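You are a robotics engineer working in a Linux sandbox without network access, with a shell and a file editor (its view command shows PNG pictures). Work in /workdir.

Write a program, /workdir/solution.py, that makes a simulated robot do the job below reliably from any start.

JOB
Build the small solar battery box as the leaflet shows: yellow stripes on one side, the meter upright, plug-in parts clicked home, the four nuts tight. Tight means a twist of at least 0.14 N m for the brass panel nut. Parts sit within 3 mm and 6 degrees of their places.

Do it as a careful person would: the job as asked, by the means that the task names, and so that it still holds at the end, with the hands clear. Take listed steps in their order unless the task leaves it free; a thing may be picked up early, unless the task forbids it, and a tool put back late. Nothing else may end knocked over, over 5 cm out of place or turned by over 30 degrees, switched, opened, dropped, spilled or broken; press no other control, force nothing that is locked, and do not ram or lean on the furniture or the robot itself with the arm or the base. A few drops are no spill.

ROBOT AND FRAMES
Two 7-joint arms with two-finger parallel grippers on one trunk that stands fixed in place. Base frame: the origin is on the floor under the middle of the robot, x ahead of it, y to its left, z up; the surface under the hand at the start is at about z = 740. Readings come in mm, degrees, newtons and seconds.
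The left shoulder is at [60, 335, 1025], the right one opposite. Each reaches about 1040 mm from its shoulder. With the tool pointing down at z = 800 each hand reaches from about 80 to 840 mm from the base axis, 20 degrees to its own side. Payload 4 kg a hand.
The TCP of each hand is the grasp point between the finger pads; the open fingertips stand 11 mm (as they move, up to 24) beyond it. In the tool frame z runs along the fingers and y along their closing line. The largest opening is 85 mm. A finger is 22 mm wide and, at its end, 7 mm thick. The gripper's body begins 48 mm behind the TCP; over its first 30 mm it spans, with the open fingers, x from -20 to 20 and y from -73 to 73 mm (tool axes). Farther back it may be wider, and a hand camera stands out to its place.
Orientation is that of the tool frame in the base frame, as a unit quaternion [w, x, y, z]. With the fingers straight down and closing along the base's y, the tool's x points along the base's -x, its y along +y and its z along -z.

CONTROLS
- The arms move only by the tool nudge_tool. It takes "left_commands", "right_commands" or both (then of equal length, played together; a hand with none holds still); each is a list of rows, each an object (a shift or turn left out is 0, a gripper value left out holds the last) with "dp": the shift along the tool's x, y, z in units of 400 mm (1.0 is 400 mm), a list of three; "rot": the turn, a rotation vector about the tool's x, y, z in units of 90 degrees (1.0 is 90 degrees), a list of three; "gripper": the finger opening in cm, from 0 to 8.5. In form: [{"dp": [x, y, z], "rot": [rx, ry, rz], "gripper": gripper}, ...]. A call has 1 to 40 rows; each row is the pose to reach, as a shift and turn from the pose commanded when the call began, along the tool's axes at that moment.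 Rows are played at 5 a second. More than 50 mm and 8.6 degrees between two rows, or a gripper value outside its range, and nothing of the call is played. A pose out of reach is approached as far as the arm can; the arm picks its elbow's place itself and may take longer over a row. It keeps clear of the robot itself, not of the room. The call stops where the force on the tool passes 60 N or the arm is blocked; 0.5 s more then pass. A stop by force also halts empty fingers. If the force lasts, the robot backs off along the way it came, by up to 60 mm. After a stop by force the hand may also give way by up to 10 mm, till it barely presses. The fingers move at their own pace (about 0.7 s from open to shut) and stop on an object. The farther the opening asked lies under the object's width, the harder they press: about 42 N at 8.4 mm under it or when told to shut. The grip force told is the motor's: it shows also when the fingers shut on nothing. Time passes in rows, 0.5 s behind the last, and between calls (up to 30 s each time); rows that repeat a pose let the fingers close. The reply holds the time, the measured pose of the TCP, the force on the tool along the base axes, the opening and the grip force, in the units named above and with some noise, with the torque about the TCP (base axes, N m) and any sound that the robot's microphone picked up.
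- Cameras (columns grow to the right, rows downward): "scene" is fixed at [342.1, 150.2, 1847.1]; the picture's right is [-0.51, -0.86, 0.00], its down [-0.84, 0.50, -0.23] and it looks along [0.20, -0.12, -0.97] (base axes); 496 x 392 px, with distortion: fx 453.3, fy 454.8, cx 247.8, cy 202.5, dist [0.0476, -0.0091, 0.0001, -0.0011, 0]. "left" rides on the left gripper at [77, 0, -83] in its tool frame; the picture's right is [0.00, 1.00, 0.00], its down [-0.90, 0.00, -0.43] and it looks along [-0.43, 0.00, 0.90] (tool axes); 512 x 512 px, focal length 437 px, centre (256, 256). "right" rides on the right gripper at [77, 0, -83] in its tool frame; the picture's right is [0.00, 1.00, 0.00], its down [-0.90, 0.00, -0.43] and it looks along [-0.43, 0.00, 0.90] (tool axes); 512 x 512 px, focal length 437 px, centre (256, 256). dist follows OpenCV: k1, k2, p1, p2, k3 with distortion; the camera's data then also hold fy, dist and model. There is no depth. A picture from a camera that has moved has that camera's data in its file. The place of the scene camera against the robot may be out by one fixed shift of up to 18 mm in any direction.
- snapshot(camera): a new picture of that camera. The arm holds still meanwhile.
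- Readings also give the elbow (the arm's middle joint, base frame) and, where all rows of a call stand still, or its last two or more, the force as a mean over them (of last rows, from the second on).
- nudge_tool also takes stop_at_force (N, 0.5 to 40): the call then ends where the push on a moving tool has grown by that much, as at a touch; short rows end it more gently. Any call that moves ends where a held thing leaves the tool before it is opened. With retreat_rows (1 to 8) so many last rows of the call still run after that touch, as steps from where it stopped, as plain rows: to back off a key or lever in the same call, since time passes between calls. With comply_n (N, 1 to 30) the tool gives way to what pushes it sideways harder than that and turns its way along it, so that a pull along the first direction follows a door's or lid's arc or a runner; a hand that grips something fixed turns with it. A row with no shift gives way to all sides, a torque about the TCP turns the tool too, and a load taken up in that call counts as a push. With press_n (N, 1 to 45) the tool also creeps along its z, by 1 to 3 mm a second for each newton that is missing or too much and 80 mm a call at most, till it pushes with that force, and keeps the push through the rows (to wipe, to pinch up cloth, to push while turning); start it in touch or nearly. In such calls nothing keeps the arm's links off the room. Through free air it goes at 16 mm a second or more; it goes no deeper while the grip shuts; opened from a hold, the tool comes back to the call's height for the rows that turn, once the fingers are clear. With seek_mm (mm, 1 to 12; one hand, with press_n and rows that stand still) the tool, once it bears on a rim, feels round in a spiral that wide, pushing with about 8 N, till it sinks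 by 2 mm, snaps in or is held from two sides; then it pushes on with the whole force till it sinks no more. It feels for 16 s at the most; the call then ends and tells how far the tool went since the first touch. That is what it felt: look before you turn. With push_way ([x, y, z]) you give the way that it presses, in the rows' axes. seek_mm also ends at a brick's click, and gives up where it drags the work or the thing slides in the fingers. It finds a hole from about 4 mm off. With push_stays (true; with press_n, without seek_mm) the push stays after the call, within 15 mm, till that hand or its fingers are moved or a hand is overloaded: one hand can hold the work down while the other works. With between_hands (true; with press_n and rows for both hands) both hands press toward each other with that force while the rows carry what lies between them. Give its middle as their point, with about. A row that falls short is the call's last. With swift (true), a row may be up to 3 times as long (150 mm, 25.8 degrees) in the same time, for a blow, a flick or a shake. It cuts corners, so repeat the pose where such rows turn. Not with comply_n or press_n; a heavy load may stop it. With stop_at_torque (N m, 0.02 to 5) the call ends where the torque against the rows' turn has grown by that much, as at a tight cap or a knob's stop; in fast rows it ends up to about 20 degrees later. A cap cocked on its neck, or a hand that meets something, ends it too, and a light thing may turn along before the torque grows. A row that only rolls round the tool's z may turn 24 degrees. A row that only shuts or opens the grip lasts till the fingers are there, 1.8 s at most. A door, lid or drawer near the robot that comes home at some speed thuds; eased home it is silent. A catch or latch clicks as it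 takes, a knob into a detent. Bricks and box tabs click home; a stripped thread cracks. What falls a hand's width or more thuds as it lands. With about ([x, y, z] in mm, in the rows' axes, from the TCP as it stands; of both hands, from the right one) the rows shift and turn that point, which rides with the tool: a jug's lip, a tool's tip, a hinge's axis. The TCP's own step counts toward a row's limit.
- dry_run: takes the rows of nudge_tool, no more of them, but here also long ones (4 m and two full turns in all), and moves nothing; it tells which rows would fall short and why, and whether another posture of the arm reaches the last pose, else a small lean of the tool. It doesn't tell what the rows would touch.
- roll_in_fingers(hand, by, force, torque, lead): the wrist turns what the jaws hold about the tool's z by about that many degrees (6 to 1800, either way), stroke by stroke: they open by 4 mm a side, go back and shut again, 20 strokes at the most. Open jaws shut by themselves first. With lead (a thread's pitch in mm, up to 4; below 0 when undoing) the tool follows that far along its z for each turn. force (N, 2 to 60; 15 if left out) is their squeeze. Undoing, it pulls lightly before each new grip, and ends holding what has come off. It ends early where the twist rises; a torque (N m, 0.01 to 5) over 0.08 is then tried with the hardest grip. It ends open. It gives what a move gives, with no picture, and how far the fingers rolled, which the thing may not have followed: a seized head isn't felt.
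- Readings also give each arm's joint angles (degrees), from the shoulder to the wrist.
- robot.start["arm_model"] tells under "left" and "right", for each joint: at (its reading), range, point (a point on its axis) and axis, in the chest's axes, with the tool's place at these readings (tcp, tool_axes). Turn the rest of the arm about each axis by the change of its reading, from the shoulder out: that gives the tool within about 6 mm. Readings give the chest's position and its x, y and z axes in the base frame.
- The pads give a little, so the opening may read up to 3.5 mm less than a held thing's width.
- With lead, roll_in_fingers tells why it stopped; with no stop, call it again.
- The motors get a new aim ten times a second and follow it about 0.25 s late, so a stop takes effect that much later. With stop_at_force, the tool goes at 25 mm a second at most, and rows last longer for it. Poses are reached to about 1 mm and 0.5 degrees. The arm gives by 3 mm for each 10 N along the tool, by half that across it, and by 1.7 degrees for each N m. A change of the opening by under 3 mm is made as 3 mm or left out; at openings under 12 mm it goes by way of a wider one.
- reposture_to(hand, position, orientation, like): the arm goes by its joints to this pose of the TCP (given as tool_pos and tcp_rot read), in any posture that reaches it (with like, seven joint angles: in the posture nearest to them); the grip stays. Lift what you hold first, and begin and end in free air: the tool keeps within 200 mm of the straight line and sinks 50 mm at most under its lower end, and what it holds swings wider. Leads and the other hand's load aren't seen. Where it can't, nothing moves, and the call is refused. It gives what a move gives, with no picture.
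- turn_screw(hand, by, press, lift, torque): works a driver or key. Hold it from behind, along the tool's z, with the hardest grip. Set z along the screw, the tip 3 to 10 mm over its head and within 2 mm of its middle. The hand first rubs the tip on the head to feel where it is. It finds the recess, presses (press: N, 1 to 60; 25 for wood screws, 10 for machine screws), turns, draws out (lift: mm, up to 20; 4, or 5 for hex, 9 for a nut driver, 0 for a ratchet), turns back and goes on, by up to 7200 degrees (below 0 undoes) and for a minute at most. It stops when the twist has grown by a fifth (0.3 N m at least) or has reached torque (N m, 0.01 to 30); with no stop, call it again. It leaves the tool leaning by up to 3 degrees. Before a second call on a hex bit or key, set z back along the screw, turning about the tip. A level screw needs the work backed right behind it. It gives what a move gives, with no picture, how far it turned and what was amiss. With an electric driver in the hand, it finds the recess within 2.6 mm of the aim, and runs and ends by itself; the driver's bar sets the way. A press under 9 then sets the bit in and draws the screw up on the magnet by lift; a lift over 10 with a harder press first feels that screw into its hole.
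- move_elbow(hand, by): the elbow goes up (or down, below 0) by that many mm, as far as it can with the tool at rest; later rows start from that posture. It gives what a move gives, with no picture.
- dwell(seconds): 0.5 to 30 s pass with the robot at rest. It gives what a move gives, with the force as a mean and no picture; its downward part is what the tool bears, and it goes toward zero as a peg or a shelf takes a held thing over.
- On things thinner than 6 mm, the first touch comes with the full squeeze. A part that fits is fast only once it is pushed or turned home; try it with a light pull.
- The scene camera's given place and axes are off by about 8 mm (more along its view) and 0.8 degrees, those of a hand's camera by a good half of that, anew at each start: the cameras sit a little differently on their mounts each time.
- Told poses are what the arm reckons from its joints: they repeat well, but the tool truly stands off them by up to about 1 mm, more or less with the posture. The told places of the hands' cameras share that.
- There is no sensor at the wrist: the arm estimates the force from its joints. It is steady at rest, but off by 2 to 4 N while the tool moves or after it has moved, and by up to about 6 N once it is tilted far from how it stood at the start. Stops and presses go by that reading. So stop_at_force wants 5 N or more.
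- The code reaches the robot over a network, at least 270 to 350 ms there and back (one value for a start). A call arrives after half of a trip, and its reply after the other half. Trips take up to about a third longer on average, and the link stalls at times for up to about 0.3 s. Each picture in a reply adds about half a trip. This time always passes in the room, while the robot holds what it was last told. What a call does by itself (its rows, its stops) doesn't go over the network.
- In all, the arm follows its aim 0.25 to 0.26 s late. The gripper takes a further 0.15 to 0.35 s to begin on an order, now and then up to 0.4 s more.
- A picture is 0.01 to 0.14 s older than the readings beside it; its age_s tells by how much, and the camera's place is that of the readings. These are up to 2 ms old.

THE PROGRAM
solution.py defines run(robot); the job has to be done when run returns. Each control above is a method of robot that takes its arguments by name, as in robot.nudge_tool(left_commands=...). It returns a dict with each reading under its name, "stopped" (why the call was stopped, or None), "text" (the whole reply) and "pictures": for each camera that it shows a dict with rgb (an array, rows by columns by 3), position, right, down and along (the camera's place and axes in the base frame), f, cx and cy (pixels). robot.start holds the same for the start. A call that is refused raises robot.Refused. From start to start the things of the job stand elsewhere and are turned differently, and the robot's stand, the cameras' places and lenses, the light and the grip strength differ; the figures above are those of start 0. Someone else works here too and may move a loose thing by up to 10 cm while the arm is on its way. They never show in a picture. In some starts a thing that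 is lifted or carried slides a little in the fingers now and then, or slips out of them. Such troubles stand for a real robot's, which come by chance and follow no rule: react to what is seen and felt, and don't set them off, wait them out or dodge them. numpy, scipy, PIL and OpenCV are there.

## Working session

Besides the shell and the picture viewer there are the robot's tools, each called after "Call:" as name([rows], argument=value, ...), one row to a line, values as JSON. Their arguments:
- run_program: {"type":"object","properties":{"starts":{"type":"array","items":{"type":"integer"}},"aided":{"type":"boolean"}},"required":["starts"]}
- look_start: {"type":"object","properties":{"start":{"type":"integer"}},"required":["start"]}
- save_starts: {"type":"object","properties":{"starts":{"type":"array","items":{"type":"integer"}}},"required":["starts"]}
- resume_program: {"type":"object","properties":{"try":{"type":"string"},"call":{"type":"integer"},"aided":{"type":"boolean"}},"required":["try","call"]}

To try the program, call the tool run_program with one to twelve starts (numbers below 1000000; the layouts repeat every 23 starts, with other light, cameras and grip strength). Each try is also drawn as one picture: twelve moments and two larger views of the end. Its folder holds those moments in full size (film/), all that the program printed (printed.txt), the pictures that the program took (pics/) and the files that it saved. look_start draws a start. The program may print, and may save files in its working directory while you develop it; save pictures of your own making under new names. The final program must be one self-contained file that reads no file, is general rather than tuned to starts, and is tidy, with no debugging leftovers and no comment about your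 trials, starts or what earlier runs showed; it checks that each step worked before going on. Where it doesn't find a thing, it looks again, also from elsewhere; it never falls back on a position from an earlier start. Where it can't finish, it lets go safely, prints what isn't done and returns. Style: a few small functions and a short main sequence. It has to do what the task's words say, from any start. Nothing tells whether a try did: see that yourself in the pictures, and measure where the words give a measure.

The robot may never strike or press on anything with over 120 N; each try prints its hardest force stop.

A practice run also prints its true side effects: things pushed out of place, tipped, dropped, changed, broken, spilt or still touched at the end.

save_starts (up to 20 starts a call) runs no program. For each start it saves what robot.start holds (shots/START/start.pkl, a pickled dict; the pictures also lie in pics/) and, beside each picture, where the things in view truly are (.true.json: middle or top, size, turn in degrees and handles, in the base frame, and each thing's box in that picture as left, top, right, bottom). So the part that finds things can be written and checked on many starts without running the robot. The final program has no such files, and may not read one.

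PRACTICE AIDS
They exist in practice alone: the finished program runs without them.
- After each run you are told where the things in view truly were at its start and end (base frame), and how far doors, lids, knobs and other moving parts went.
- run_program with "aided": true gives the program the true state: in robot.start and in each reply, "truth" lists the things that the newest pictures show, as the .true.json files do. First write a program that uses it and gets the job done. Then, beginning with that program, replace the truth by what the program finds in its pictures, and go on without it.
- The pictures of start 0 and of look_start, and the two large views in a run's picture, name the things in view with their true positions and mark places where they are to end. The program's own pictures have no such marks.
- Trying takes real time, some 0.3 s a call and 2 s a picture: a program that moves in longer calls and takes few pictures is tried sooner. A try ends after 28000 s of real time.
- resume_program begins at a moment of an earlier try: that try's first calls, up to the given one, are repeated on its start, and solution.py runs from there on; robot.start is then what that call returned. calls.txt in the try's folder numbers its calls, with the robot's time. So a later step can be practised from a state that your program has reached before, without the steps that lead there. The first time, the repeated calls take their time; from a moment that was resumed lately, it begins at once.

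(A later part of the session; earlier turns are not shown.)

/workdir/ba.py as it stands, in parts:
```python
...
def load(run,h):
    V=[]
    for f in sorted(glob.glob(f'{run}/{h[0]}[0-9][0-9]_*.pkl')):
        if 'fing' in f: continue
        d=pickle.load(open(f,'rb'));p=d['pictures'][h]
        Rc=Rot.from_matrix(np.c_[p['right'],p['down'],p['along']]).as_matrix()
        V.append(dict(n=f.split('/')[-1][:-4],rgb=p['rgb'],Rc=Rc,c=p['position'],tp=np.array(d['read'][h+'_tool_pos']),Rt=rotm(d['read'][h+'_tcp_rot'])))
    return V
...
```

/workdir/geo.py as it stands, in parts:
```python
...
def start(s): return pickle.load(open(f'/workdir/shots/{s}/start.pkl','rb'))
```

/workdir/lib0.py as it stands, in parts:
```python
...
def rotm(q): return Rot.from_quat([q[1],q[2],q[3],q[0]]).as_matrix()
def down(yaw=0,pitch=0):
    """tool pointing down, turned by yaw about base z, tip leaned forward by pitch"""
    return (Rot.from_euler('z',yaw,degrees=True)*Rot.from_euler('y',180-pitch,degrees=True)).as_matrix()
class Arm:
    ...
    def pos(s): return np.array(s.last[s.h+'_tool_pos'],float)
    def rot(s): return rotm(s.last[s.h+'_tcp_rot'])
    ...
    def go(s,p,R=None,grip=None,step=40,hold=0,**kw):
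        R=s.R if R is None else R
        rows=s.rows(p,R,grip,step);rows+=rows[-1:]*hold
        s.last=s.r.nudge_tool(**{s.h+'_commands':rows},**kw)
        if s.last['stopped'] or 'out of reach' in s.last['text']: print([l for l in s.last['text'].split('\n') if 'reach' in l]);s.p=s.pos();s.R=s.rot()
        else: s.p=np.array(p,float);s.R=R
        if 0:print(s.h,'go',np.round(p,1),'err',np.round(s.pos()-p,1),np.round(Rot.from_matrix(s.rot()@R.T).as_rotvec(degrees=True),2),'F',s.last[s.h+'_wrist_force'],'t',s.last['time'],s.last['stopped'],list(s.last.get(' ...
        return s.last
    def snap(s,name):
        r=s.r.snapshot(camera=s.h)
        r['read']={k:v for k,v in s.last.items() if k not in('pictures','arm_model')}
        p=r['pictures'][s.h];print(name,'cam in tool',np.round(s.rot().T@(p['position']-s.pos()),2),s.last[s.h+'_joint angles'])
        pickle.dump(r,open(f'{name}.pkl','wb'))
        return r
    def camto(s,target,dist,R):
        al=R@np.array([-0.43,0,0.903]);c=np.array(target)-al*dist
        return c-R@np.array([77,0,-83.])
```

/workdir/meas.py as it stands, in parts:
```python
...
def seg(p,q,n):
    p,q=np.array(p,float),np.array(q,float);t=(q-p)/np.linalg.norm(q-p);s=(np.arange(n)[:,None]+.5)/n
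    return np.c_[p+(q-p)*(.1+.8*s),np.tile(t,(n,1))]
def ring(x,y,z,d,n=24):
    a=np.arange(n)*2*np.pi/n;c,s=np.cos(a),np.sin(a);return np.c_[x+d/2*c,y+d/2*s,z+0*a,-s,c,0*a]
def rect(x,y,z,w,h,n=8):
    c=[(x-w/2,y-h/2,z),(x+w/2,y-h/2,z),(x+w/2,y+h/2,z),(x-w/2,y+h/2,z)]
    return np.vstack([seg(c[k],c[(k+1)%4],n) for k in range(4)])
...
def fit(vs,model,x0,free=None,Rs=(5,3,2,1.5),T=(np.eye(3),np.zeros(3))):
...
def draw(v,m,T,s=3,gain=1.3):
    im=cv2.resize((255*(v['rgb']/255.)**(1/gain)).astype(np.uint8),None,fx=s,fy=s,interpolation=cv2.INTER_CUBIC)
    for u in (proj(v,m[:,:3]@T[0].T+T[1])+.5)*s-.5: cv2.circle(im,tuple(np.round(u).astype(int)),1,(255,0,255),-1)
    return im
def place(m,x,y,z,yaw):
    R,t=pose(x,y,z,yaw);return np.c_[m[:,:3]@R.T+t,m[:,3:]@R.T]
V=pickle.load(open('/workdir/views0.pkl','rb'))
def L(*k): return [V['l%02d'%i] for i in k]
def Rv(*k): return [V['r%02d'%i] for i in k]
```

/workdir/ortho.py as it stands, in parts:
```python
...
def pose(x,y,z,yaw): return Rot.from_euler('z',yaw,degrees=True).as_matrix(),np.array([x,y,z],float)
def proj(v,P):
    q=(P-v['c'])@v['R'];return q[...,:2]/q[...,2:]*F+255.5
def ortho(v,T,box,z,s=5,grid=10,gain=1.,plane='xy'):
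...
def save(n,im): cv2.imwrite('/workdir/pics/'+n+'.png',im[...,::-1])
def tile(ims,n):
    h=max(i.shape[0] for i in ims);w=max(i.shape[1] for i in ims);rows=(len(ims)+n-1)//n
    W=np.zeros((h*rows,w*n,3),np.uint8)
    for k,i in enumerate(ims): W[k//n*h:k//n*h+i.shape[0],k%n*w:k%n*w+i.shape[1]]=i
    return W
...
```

View /workdir/pics/m.png

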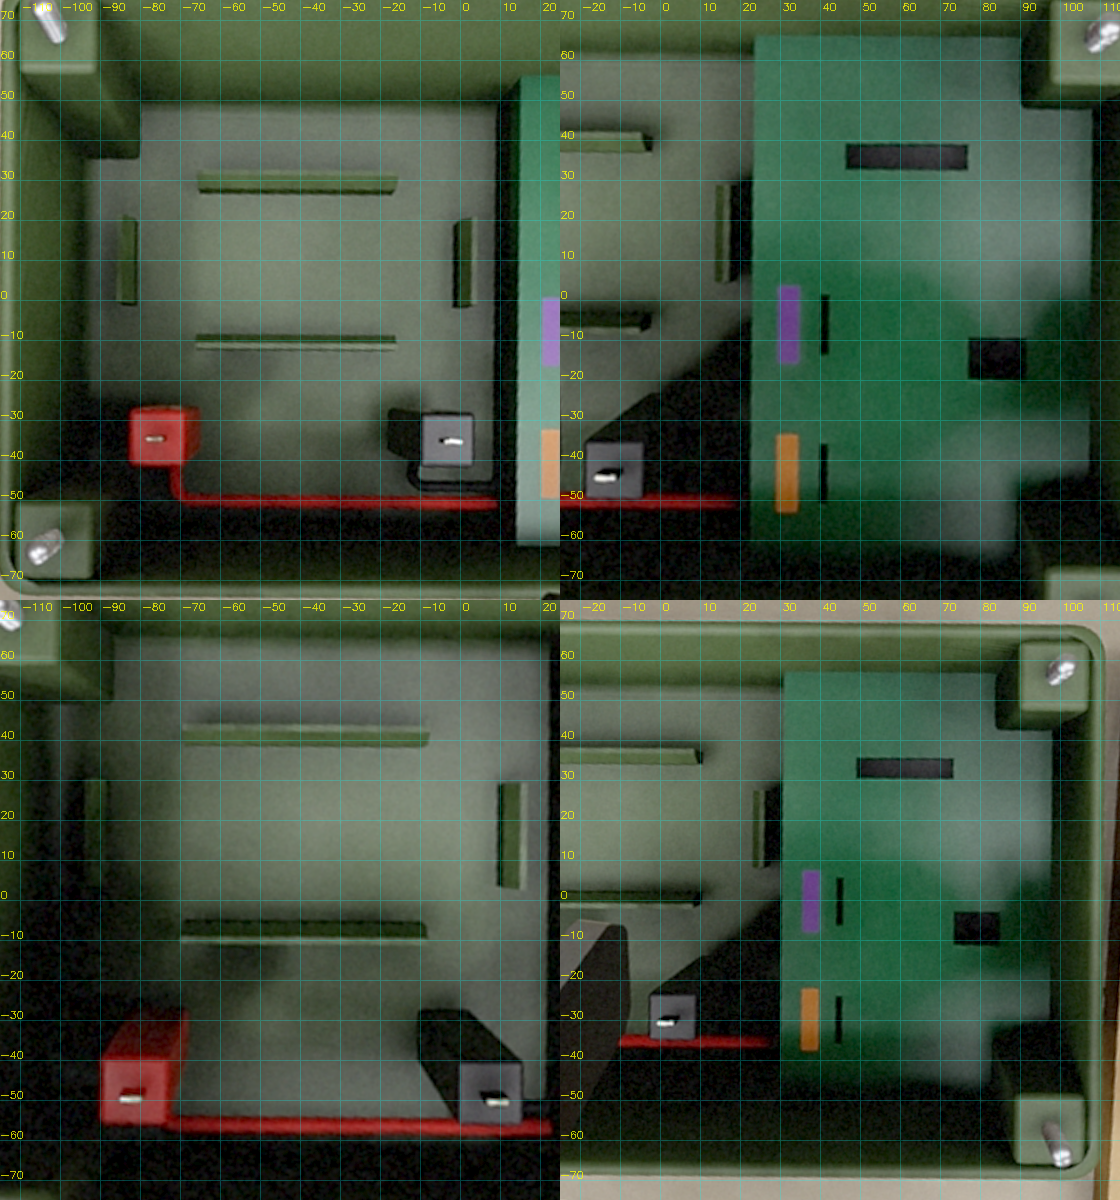

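```bash
cd /workdir; cat > m2.py <<'E'
from meas import *
def sides(x,y,z,w,h,ks,n=8):
    m=rect(x,y,z,w,h,n);return np.vstack([m[k*n:(k+1)*n] for k in ks])
H=pose(663,86,740,-78)
vs=L(9,10,11,12,13,14,15,16)
x,e=fit(L(9,10,11,12,13),lambda z,*p:place(rect(0,0,z,220,140,30),p[0],p[1],740,p[2]),[74,663,86,-78]);print('rim',x,e)
x2,e=fit(L(9,10,11,12,13),lambda z,w,h,*p:place(rect(0,0,z,w,h,30),p[0],p[1],740,p[2]),[74,220,140,663,86,-78]);print('rim',x2,e)
H=pose(x[1],x[2],740,x[3])
for n,f,x0,v in [('purple',rect,[32,-6,30,5,20],L(9,10,11,12,13,14)),('orange',rect,[32,-43.5,30,5,20],L(9,10,11,12,13)),('ctl',rect,[61,35.5,30,30.6,6.6],L(9,11,12,13,14,15,16)),('relay',rect,[84,-14.5,30,14.6,10.6],L(9,12,13,14,15)),
  ('f1',rect,[41,-6,30,2,14.6],L(9,10,11,12,13,14)),('f2',rect,[41,-43.5,30,2,14.6],L(9,10,11,12,13)),('rpost',rect,[-76,-35,52,14,14],L(9,10,11,16)),('bpost',rect,[-4,-35,52,14,14],L(9,10,11,12,13,14)),
  ('rtab',rect,[-76,-35,57,5,1.2],L(9,10,11)),('btab',rect,[-4,-35,57,5,1.2],L(9,10,11,12,13)),
  ('boss',rect,[97,57,76,17,17],L(9,12,13,14)),('boss',rect,[-97,57,76,17,17],L(9,10,11,16)),('boss',rect,[97,-57,76,17,17],L(12,13)),('boss',rect,[-97,-57,76,17,17],L(10,11))]:
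    print(n,*fit(v,f,x0,T=H,Rs=(4,3,2,1.5)))
print('pcb edge',fit(L(9,12,13,14),lambda x,z:seg((x,-40,z),(x,50,z),20),[23,30],T=H))
print('stripe',fit(L(15,16),lambda x,z,w,h:(lambda m:np.c_[m[:,0],m[:,2],m[:,1],m[:,3],m[:,5],m[:,4]])(rect(x,z,-70,w,h)),[0,66,170,7],T=H))
B=pose(473,389,740,-78)
print('bat',fit(L(7,8,18),rect,[0,0,52,97,43],T=B))
print('bat red',fit(L(7,18),rect,[-37,-12,52,18,17],T=B));print('bat grey',fit(L(7,8,18),rect,[37,-12,52,18,17],T=B))
print('tab',fit(L(7,8),rect,[37,-13,58,5,1],T=B))
K=pose(449,296,740,-148)
print('link',fit(L(7,8,18),rect,[0,0,15,14,54],T=K))
save('m',tile([ortho(V['l07'],B,(-55,55,-35,35),52,5,gain=1.6),ortho(V['l08'],K,(-55,55,-35,35),15,5,gain=1.2),ortho(V['l18'],B,(-55,55,0,70),-21.5,5,gain=1.6,plane='xz'),ortho(V['l17'],pose(625,352,740,-84),(-55,55,-10,60),-6,5,gain=1.6,plane='xz'),
 ortho(V['l15'],H,(-115,115,0,100),-70,2.4,gain=1.6,plane='xz'),ortho(V['l16'],H,(-115,-5,30,100),57,5,gain=1.6,plane='xz')],2))
E
python3 m2.py
```

```text
rim [ 75.7  663.39  85.19 -78.46] 0.17
rim [ 75.28 217.81 140.24 663.15  86.47 -78.46] 0.11
purple [31.17 -5.93 30.55  5.31 19.35] 0.1
orange [ 31.19 -43.05  30.47   5.32  19.35] 0.09
ctl [60.28 36.2  30.19 30.67  6.6 ] 0.13
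relay [ 83.28 -14.03  30.54  14.56  10.6 ] 0.12
f1 [40.2  -5.92 30.38  2.03 14.94] 0.09
f2 [ 40.21 -43.09  30.35   2.06  14.97] 0.11
rpost [-76.39 -35.1   56.73  13.4   13.48] 0.22
bpost [ -3.95 -35.23  56.38  12.17  12.  ] 0.19
rtab [-76.22 -34.61  63.1    3.95   0.  ] 0.07
btab [ -4.09 -35.43  60.23   5.59   0.02] 0.15
boss [97.25 56.48 75.85 17.38 16.7 ] 0.13
boss [-97.24  57.62  74.92  17.29  18.49] 0.14
boss [ 97.15 -57.71  75.81  17.35  16.19] 0.07
boss [-97.15 -57.77  75.58  17.13  16.09] 0.14
pcb edge (array([21.93, 29.36]), np.float64(0.08))
stripe (array([ -2.67,  62.57, 164.87,   9.23]), np.float64(0.42))
bat (array([ 0.11,  0.08, 52.07, 95.72, 41.56]), np.float64(0.2))
bat red (array([-37.32, -11.85,  52.31,  20.91,  17.22]), np.float64(0.05))
bat grey (array([ 36.09, -12.79,  52.44,  18.1 ,  17.8 ]), np.float64(0.17))
tab (array([ 36.02, -12.7 ,  58.57,   4.  ,   0.66]), np.float64(0.17))
link (array([-0.05, -0.12, 15.33, 14.22, 54.14]), np.float64(0.17))
```

View /workdir/pics/m.png

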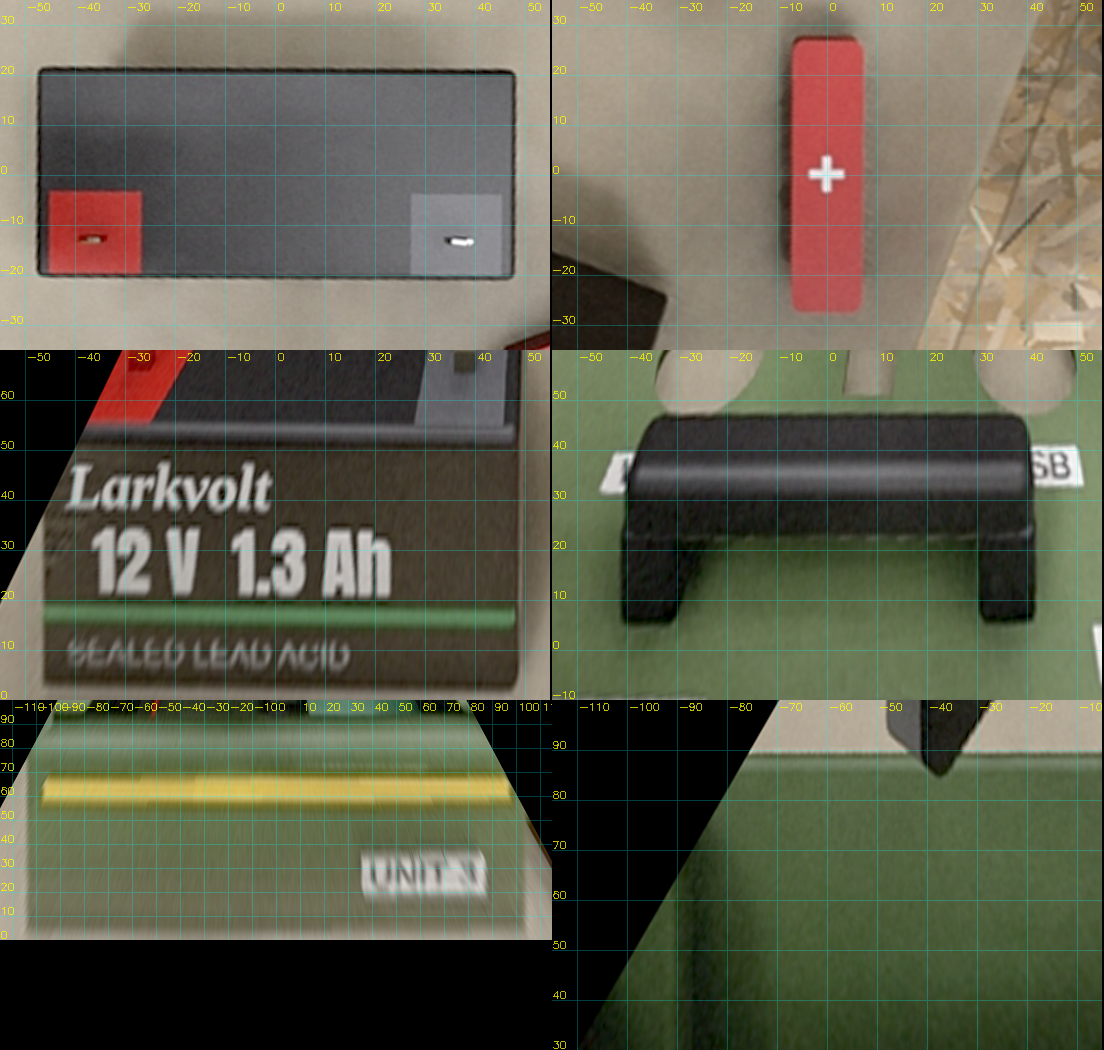

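```bash
cd /workdir
cat > tail.py <<'E'
def Rz(a): return Rot.from_euler('z',a,degrees=True).as_matrix()
def quat(R):
    q=Rot.from_matrix(R).as_quat();return [q[3],q[0],q[1],q[2]]
def run(robot):
    L=Arm(robot,'left');Rr=Arm(robot,'right')
    L.go([450,400,1100])
    R=np.array([[0,0,-1.],[-1,0,0],[0,1,0]]).T
    Rr.last=robot.reposture_to(hand='right',position=[480,-30,930],orientation=quat(R));Rr.p=Rr.pos();Rr.R=Rr.rot()
    print(Rr.last['text'])
    R=down(90,-25.5)
    L.go([450,300,1120],R)
    L.go(L.camto([480,-50,930],210,R),R,hold=1)
    for g in (85,50,27,10):
        Rr.go(Rr.p,grip=g,hold=4);L.last=Rr.last;L.snap('g%d'%g)
E
cat lib0.py tail.py > solution.py
cat > m3.py <<'E'
from meas import *
vs=Rv(28,29,30,31,32,33,34,35,36,37,38,39,40)
x,e=fit(Rv(28,29,30,31,32),lambda *p:place(np.vstack([ring(a,0,32,20) for a in(-90,-30,30,90)]+[ring(-85,173,29,37),ring(-15,173,29,35),rect(-70,110,46,50,24)]),*p),[588.2,-182.2,740,-81]);print(x,e)
T=pose(x[0],x[1],740,x[3])
def ctr(P,vs):
    return [v for v in vs if 30<proj(v,T[0]@P+T[1]).min() and proj(v,T[0]@P+T[1]).max()<480]
def sheet(items):
    ims=[]
    for (x,y,z),v in items: ims.append(ortho(V[v],T,(x-28,x+28,y-22,y+22),z,6,10))
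    return tile(ims,4)
save('m',sheet([((-85,173,29),'r34'),((-15,173,29),'r34'),((52,173,32),'r35'),((110,173,43),'r35'),((-70,110,46),'r34'),((12,114,30),'r35'),((-90,54,35.5),'r33'),((-30,54,32),'r33'),((90,54,32),'r36'),((30,0,32),'r36'),((116,114,30),'r35'),((30,54,35.5),'r36')]))
for n,f,x0 in [('nut',ring,[30,0,32,20]),('nuthole',ring,[30,0,32,5.5]),('nuthole',ring,[-30,0,32,5.5]),('dial',ring,[-85,173,29,33]),('usb',ring,[-15,173,29,35]),('port',rect,[-15,177,29,14,6]),('port',rect,[-15,169,29,14,6]),('rock',rect,[52,173,32,11,18]),
  ('relay',rect,[110,173,43,24,24]),('ctl',rect,[-70,110,46,50,24]),('jring',ring,[64,114,30,11]),('jring',ring,[116,114,30,11]),('jw',ring,[12,114,30,5]),('jy',ring,[64,114,30,5]),('fuse',rect,[30,54,35.5,6,19]),('led',ring,[90,54,30,13]),('led',ring,[-30,54,30,13])]:
    print(n,*fit(ctr(np.array(x0[:3]),vs[:9]),f,x0,T=T,Rs=(3,2,1.5)))
for p,q in (((-115,0,18),(-115,170,18)),((135,0,18),(135,170,18)),((-100,-25,18),(100,-25,18)),((-100,195,18),(100,195,18))):
    print(p,fit(Rv(32),lambda a:seg(np.add(p,[a,0,0] if p[0]==q[0] else [0,a,0]),np.add(q,[a,0,0] if p[0]==q[0] else [0,a,0]),30),[0],T=T,Rs=(14,5,2)))
E
python3 m3.py
```

```text
[ 588.45 -182.3   738.15  -81.24] 0.36
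nut [29.92 -0.15 31.49 18.6 ] 0.18
nuthole [29.93 -0.19 31.51  5.28] 0.09
nuthole [-30.17  -0.13  31.48   5.29] 0.1
dial [-85.05 173.18  28.84  31.15] 0.08
usb [-14.99 173.02  27.14  34.91] 0.12
port [-14.98 177.55  28.87  13.15   3.46] 0.12
port [-14.99 168.52  29.    13.17   5.29] 0.13
rock [ 52.72 174.33  28.4   10.99  19.76] 0.31
relay [110.23 173.12  41.32  23.54  23.77] 0.16
ctl [-70.02 109.99  44.56  49.64  23.52] 0.13
jring [ 64.03 113.94  29.86  10.15] 0.13
jring [118.1  113.96  29.8   10.23] 0.14
jw [ 11.21 114.01  29.89   3.76] 0.31
jy [ 64.02 113.96  29.86   5.89] 0.14
fuse [29.86 53.89 35.18  4.42 18.48] 0.42
led [90.61 53.9  27.78 11.25] 0.35
led [-30.12  53.9   26.05  14.02] 0.14
(-115, 0, 18) (array([-5.04]), np.float64(0.08))
(135, 0, 18) (array([4.78]), np.float64(0.08))
(-100, -25, 18) (array([1.]), np.float64(0.1))
(-100, 195, 18) (array([4.93]), np.float64(0.1))
```

View /workdir/pics/m.png

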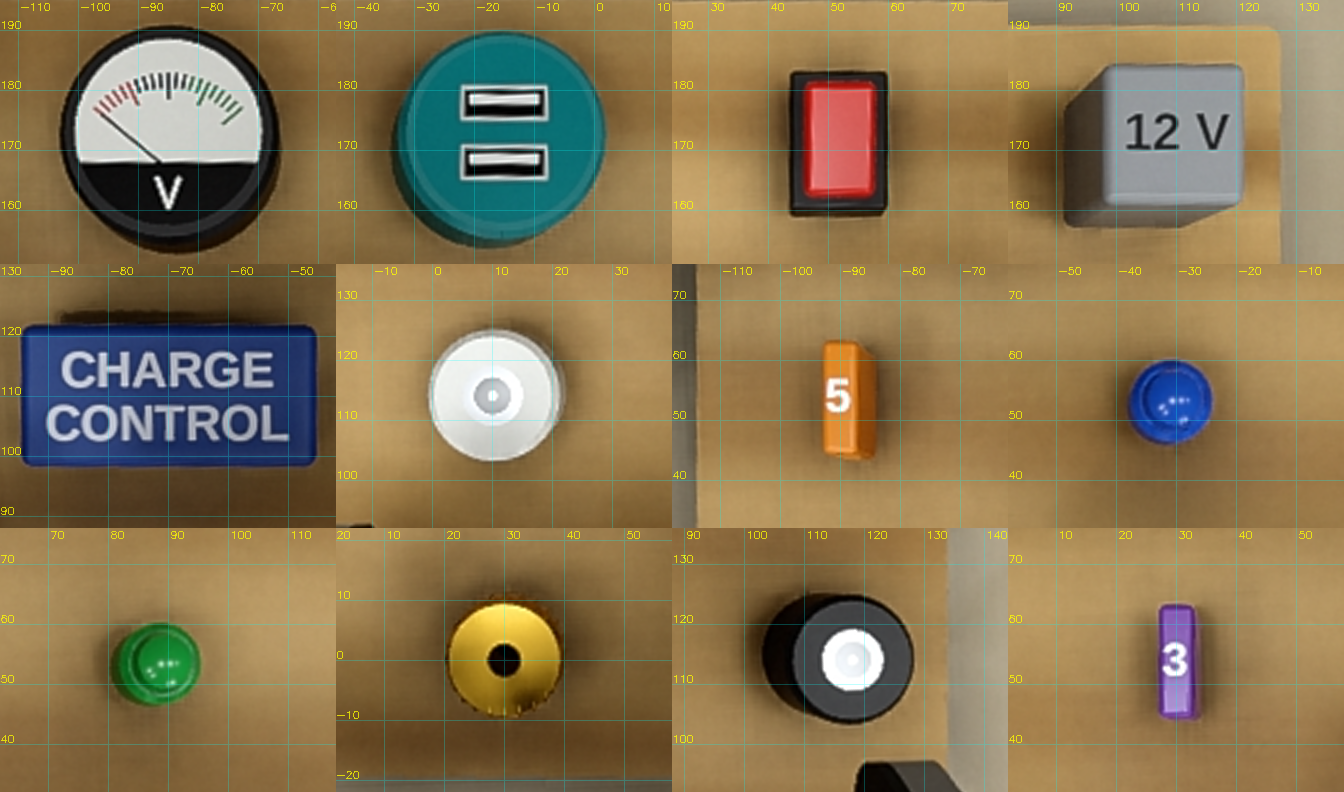

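Call:
run_program(starts=[0], aided=true)

```text
start 0: the program ran to its end; ended at 30 s after 12 calls; force stops 0; side effects: none; picture: runs/008_start0/film.png
truly, at the start (base frame, mm): green project housing middle [663.0, 86.0, 785.0], turned -78.0 degrees; small lead battery middle [473.0, 389.0, 769.0], turned -78.0 degrees; green top panel middle [625.0, 352.0, 757.0], turned -84.0 degrees; red terminal link middle [449.0, 296.0, 747.0], turned -148.0 degrees; black terminal link middle [512.0, 230.0, 747.0], turned 106.0 degrees; plug-in charge controller middle [686.0, -96.0, 768.0], turned -81.0 degrees; cut-off relay middle [776.0, -265.0, 766.0], turned -81.0 degrees; purple blade fuse middle [646.0, -204.0, 764.0], turned -81.0 degrees; orange blade fuse middle [628.0, -85.0, 764.0], turned -81.0 degrees; brass panel nut middle [574.0, -93.0, 765.0], turned -81.0 degrees; brass panel nut middle [584.0, -153.0, 765.0], turned -81.0 degrees; brass panel nut middle [593.0, -212.0, 765.0], turned -81.0 degrees; brass panel nut middle [602.0, -271.0, 765.0], turned -81.0 degrees; round volt meter middle [746.0, -72.0, 757.0], turned -81.0 degrees; teal usb insert middle [757.0, -141.0, 757.0], turned -81.0 degrees; red rocker insert middle [767.0, -207.0, 759.0], turned -81.0 degrees
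truly, at the end (base frame, mm): green project housing middle [663.0, 86.0, 785.0], turned -78.0 degrees; small lead battery middle [473.0, 389.0, 769.0], turned -78.0 degrees; green top panel middle [625.0, 352.0, 757.0], turned -84.0 degrees; plug-in charge controller middle [686.0, -96.0, 768.0], turned -81.0 degrees; cut-off relay middle [776.0, -265.0, 766.0], turned -81.0 degrees; purple blade fuse middle [646.0, -204.0, 764.0], turned -81.0 degrees; orange blade fuse middle [628.0, -85.0, 764.0], turned -81.0 degrees; brass panel nut middle [574.0, -93.0, 765.0], turned -81.0 degrees; brass panel nut middle [584.0, -153.0, 765.0], turned -81.0 degrees; brass panel nut middle [593.0, -212.0, 765.0], turned -81.0 degrees; brass panel nut middle [602.0, -271.0, 765.0], turned -81.0 degrees; round volt meter middle [746.0, -72.0, 757.0], turned -81.0 degrees; teal usb insert middle [757.0, -141.0, 757.0], turned -81.0 degrees; red rocker insert middle [767.0, -207.0, 759.0], turned -81.0 degrees; yellow jack insert middle [711.0, -228.0, 758.0], turned -81.0 degrees; black jack insert middle [719.0, -282.0, 758.0], turned -81.0 degrees
time: 11.3
left_tool_pos: [449.7, 400.0, 1100.0]
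left_tcp_rot: [0.0, -0.002, 1.0, -0.002]
left_wrist_force: [0.3, -0.8, -0.9]
left_moment: [-0.02, 0.1, 0.01]
left_finger_gap: 85.2
left_finger_force: 0.0
left_joint angles: [-49.1, 18.3, -54.0, 82.4, 14.5, 86.7, 175.5]
left_elbow: [137.1, 431.0, 1425.9]
right_tool_pos: [479.6, -30.1, 929.8]
right_tcp_rot: [0.5, -0.5, 0.499, 0.501]
right_wrist_force: [2.3, -0.4, -0.7]
right_moment: [0.06, 0.29, 0.54]
right_finger_gap: 85.2
right_finger_force: 0.1
right_joint angles: [-21.8, 65.4, -29.9, 109.2, -76.4, 65.3, -13.7]
right_elbow: [410.9, -478.2, 1202.9]
chest position: [0.0, -0.2, 1024.7]
chest axes: [[1.0, 0.0, 0.0], [0.0, 1.0, 0.0], [0.0, 0.0, 1.0]]
g85 cam in tool [ 77.75  -0.11 -82.29] [3.4, 28.9, -37.4, 82.8, -4.3, 58.6, 57.0]
g50 cam in tool [ 77.66  -0.11 -82.34] [3.4, 28.9, -37.4, 82.8, -4.3, 58.6, 57.0]
g27 cam in tool [ 7.766e+01 -1.000e-02 -8.234e+01] [3.4, 28.9, -37.4, 82.8, -4.3, 58.6, 57.0]
g10 cam in tool [ 77.66  -0.11 -82.34] [3.4, 28.9, -37.4, 82.8, -4.3, 58.6, 57.0]
```

```bash
cd /workdir
python3 -c "
from meas import *
from ba import MC
from lib0 import rotm
x=V['left'];ims=[]
for g in (85,50,27,10):
    d=pickle.load(open(f'runs/008_start0/g{g}.pkl','rb'));p=d['pictures']['left'];Rt=np.c_[p['right'],p['down'],p['along']]@MC.T
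    v=dict(rgb=p['rgb'],c=p['position']+Rt@x[:3],R=Rt@Rot.from_rotvec(x[3:],degrees=True).as_matrix()@MC)
    T=rotm(d['read']['right_tcp_rot']),np.array(d['read']['right_tool_pos'])
    ims.append(ortho(v,T,(-10,80,-90,30),-11,4,10,gain=2.2,plane='yz'))
save('m',tile(ims,4))
"
```

```text
(no output)
```

View /workdir/pics/m.png

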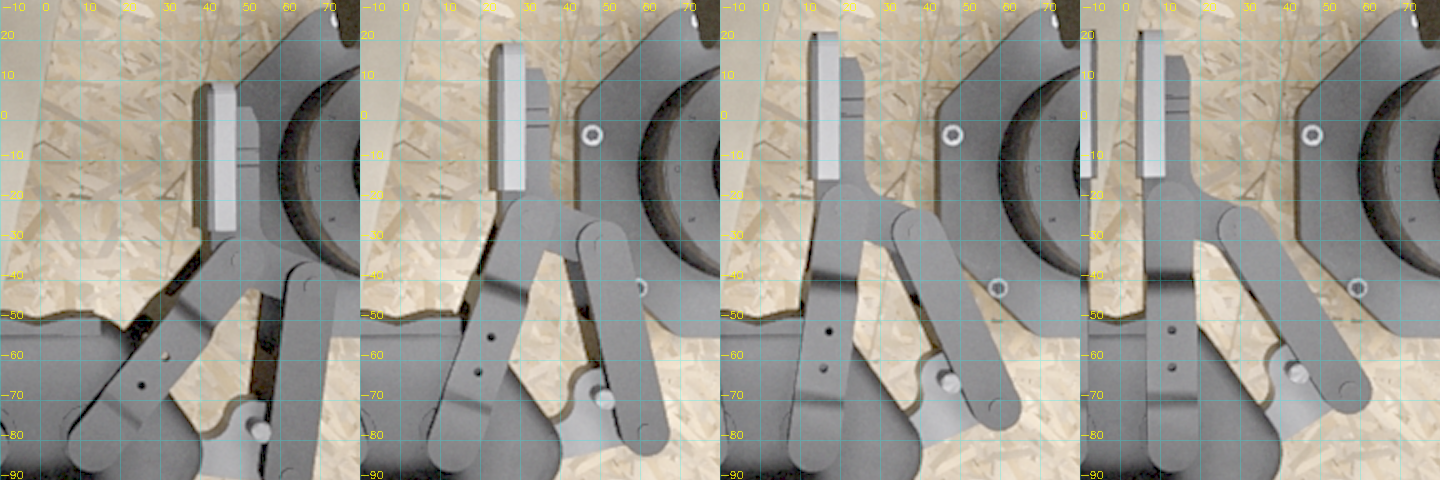

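```bash
cd /workdir
cat > m4.py <<'E'
from meas import *
from ba import MC,TC
import glob
nomask=lambda uv:np.zeros(len(uv),bool)
def tip(g): return 11+np.sqrt(57.5**2-(g/2-5.7)**2)-44.2
def fmodel(g,dz=0,w=11,wf=11,dy=0,th=7,dz2=0):
    t=tip(g)+dz;M=[]
    for s in (-1,1):
        y=s*(g/2+dy);yo=s*(g/2+dy+th)
        M+=[seg((w,y,t-36),(w,y,t-3),12),seg((w,yo,t-36),(w,yo,t-3),12),seg((-wf,y,t-36),(-wf,y,t-3),12),seg((-8,y,t+dz2),(8,y,t+dz2),10),seg((w-2,y,t),(w-2,yo,t),5)]
    return np.vstack(M)
def cam(x,rgb): return dict(rgb=rgb,c=TC+x[:3],R=Rot.from_rotvec(x[3:],degrees=True).as_matrix()@MC)
if __name__=='__main__':
  ims=[]
  for h,fs in (('left',['l18_bside','l20_fing','l21_fing']),('right',['r27_fing','r24_fing','r25_fing'])):
    for f in fs:
        d=pickle.load(open(f'runs/007_start0/{f}.pkl','rb'));g=d['read'][h+'_finger_gap'];print(g)
        v=cam(V[h],d['pictures'][h]['rgb']);im=draw(v,fmodel(g),(np.eye(3),np.zeros(3)),2,2.)
        ims.append(im[540:,:560])
  save('m',tile(ims,3))
E
python3 m4.py
```

```text
85.2
40.3
20.5
85.2
40.0
20.1
```

View /workdir/pics/m.png

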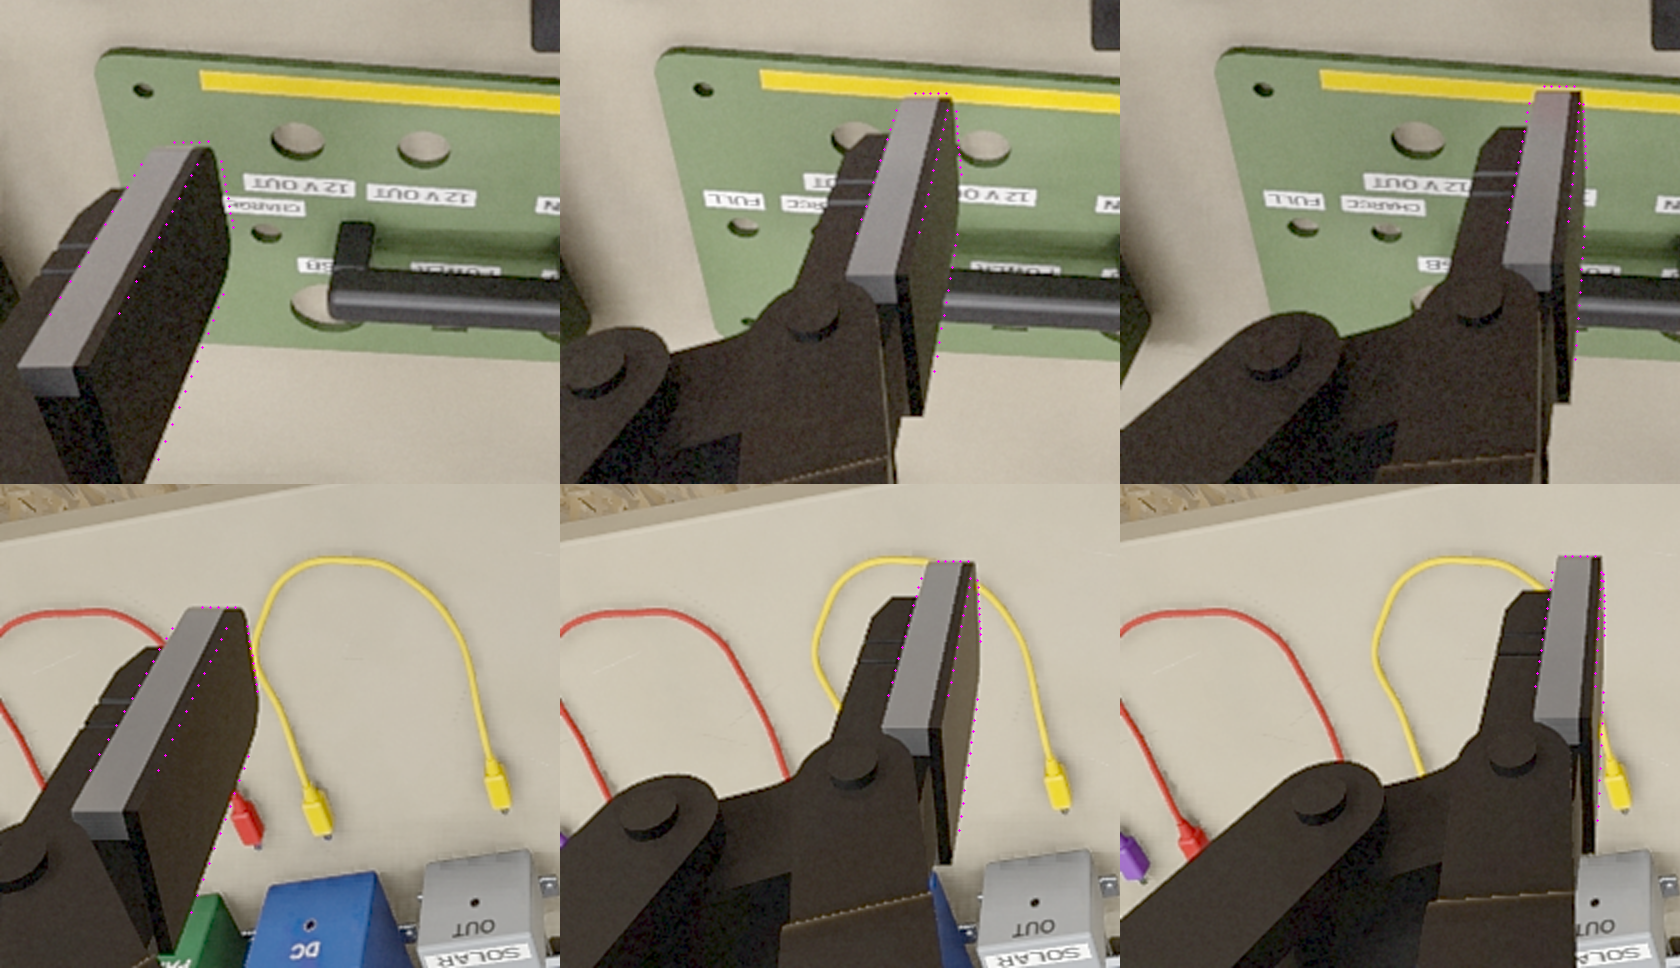

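```bash
cd /workdir; cat > tail.py <<'E'
def Rz(a): return Rot.from_euler('z',a,degrees=True).as_matrix()
def ori(yaw,lean=0,toward=12):
    return Rot.from_rotvec(-lean*np.array([-np.sin(np.radians(toward)),np.cos(np.radians(toward)),0]),degrees=True).as_matrix()@down(yaw)
def run(robot):
    import io,contextlib
    with contextlib.redirect_stdout(io.StringIO()): run2(robot)
def run2(robot):
    L=Arm(robot,'left');Rr=Arm(robot,'right')
    tr=robot.start['truth'];tr=tr['things'] if isinstance(tr,dict) else tr
    T={t['name']:t for t in tr}
    ex=np.array([.208,-.978,0]);ey=np.array([.978,.208,0]);ez=np.array([0,0,1.])
    n=[0]
    def shot(A,tag):
        A.snap(f'{A.h[0]}{n[0]:02d}_{tag}');n[0]+=1
    def xy(k): return np.r_[T[k]['centre'][:2],740.]
    H=xy('green project housing');P=xy('green top panel');B=xy('small lead battery');C=xy('plug-in charge controller')
    Rr.go([420,-330,1000],down(-60))
    for g in (85,45,15):
        L.go([420,330,1000],down(60),grip=g,hold=3);shot(L,'fing' if g<85 else 'open')
    L.go(P-60*ey+220*ez,down(12),grip=85,hold=1);shot(L,'over')
    L.go(P-60*ey+220*ez,down(102),hold=1);shot(L,'over')
    L.go(P-60*ey+220*ez,down(192),hold=1);shot(L,'over')
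    L.go(P+130*ez,down(192),hold=1);shot(L,'panel')
    L.go(P+100*ez,down(102),hold=1);shot(L,'panel')
    L.go(B+120*ez,down(102),hold=1);shot(L,'bat')
    L.go(B+190*ez+170*ex,down(102),hold=1);shot(L,'links')
    L.go(H-40*ex+17*ey+150*ez,down(102),hold=1);shot(L,'hous')
    L.go(H-40*ex-15*ey+140*ez,down(192),hold=1);shot(L,'hous')
    L.go(H+40*ex-25*ey+140*ez,ori(192,10),hold=1);shot(L,'hous')
    L.go([420,330,1000],down(120))
    for g in (85,45,15):
        Rr.go([420,-330,1000],down(-60),grip=g,hold=3);shot(Rr,'fing' if g<85 else 'open')
    for y in (-10,-90,-168):
        Rr.go(C+80*ex-100*ey+220*ez,down(y),grip=85,hold=1);shot(Rr,'over')
    Rr.go(C+80*ex-110*ey+100*ez,down(-168),hold=1);shot(Rr,'tray')
    Rr.go(C+100*ez,ori(-168,12),hold=1);shot(Rr,'tray')
    Rr.go(C+150*ex+63*ey+100*ez,ori(-168,22),hold=1);shot(Rr,'tray')
    Rr.go(C+63*ey+100*ez,ori(-168,25),hold=1);shot(Rr,'tray')
    Rr.go(C+100*ex-56*ey+100*ez,down(-168),hold=1);shot(Rr,'tray')
E
cat lib0.py tail.py > solution.py
```

```text
(no output)
```

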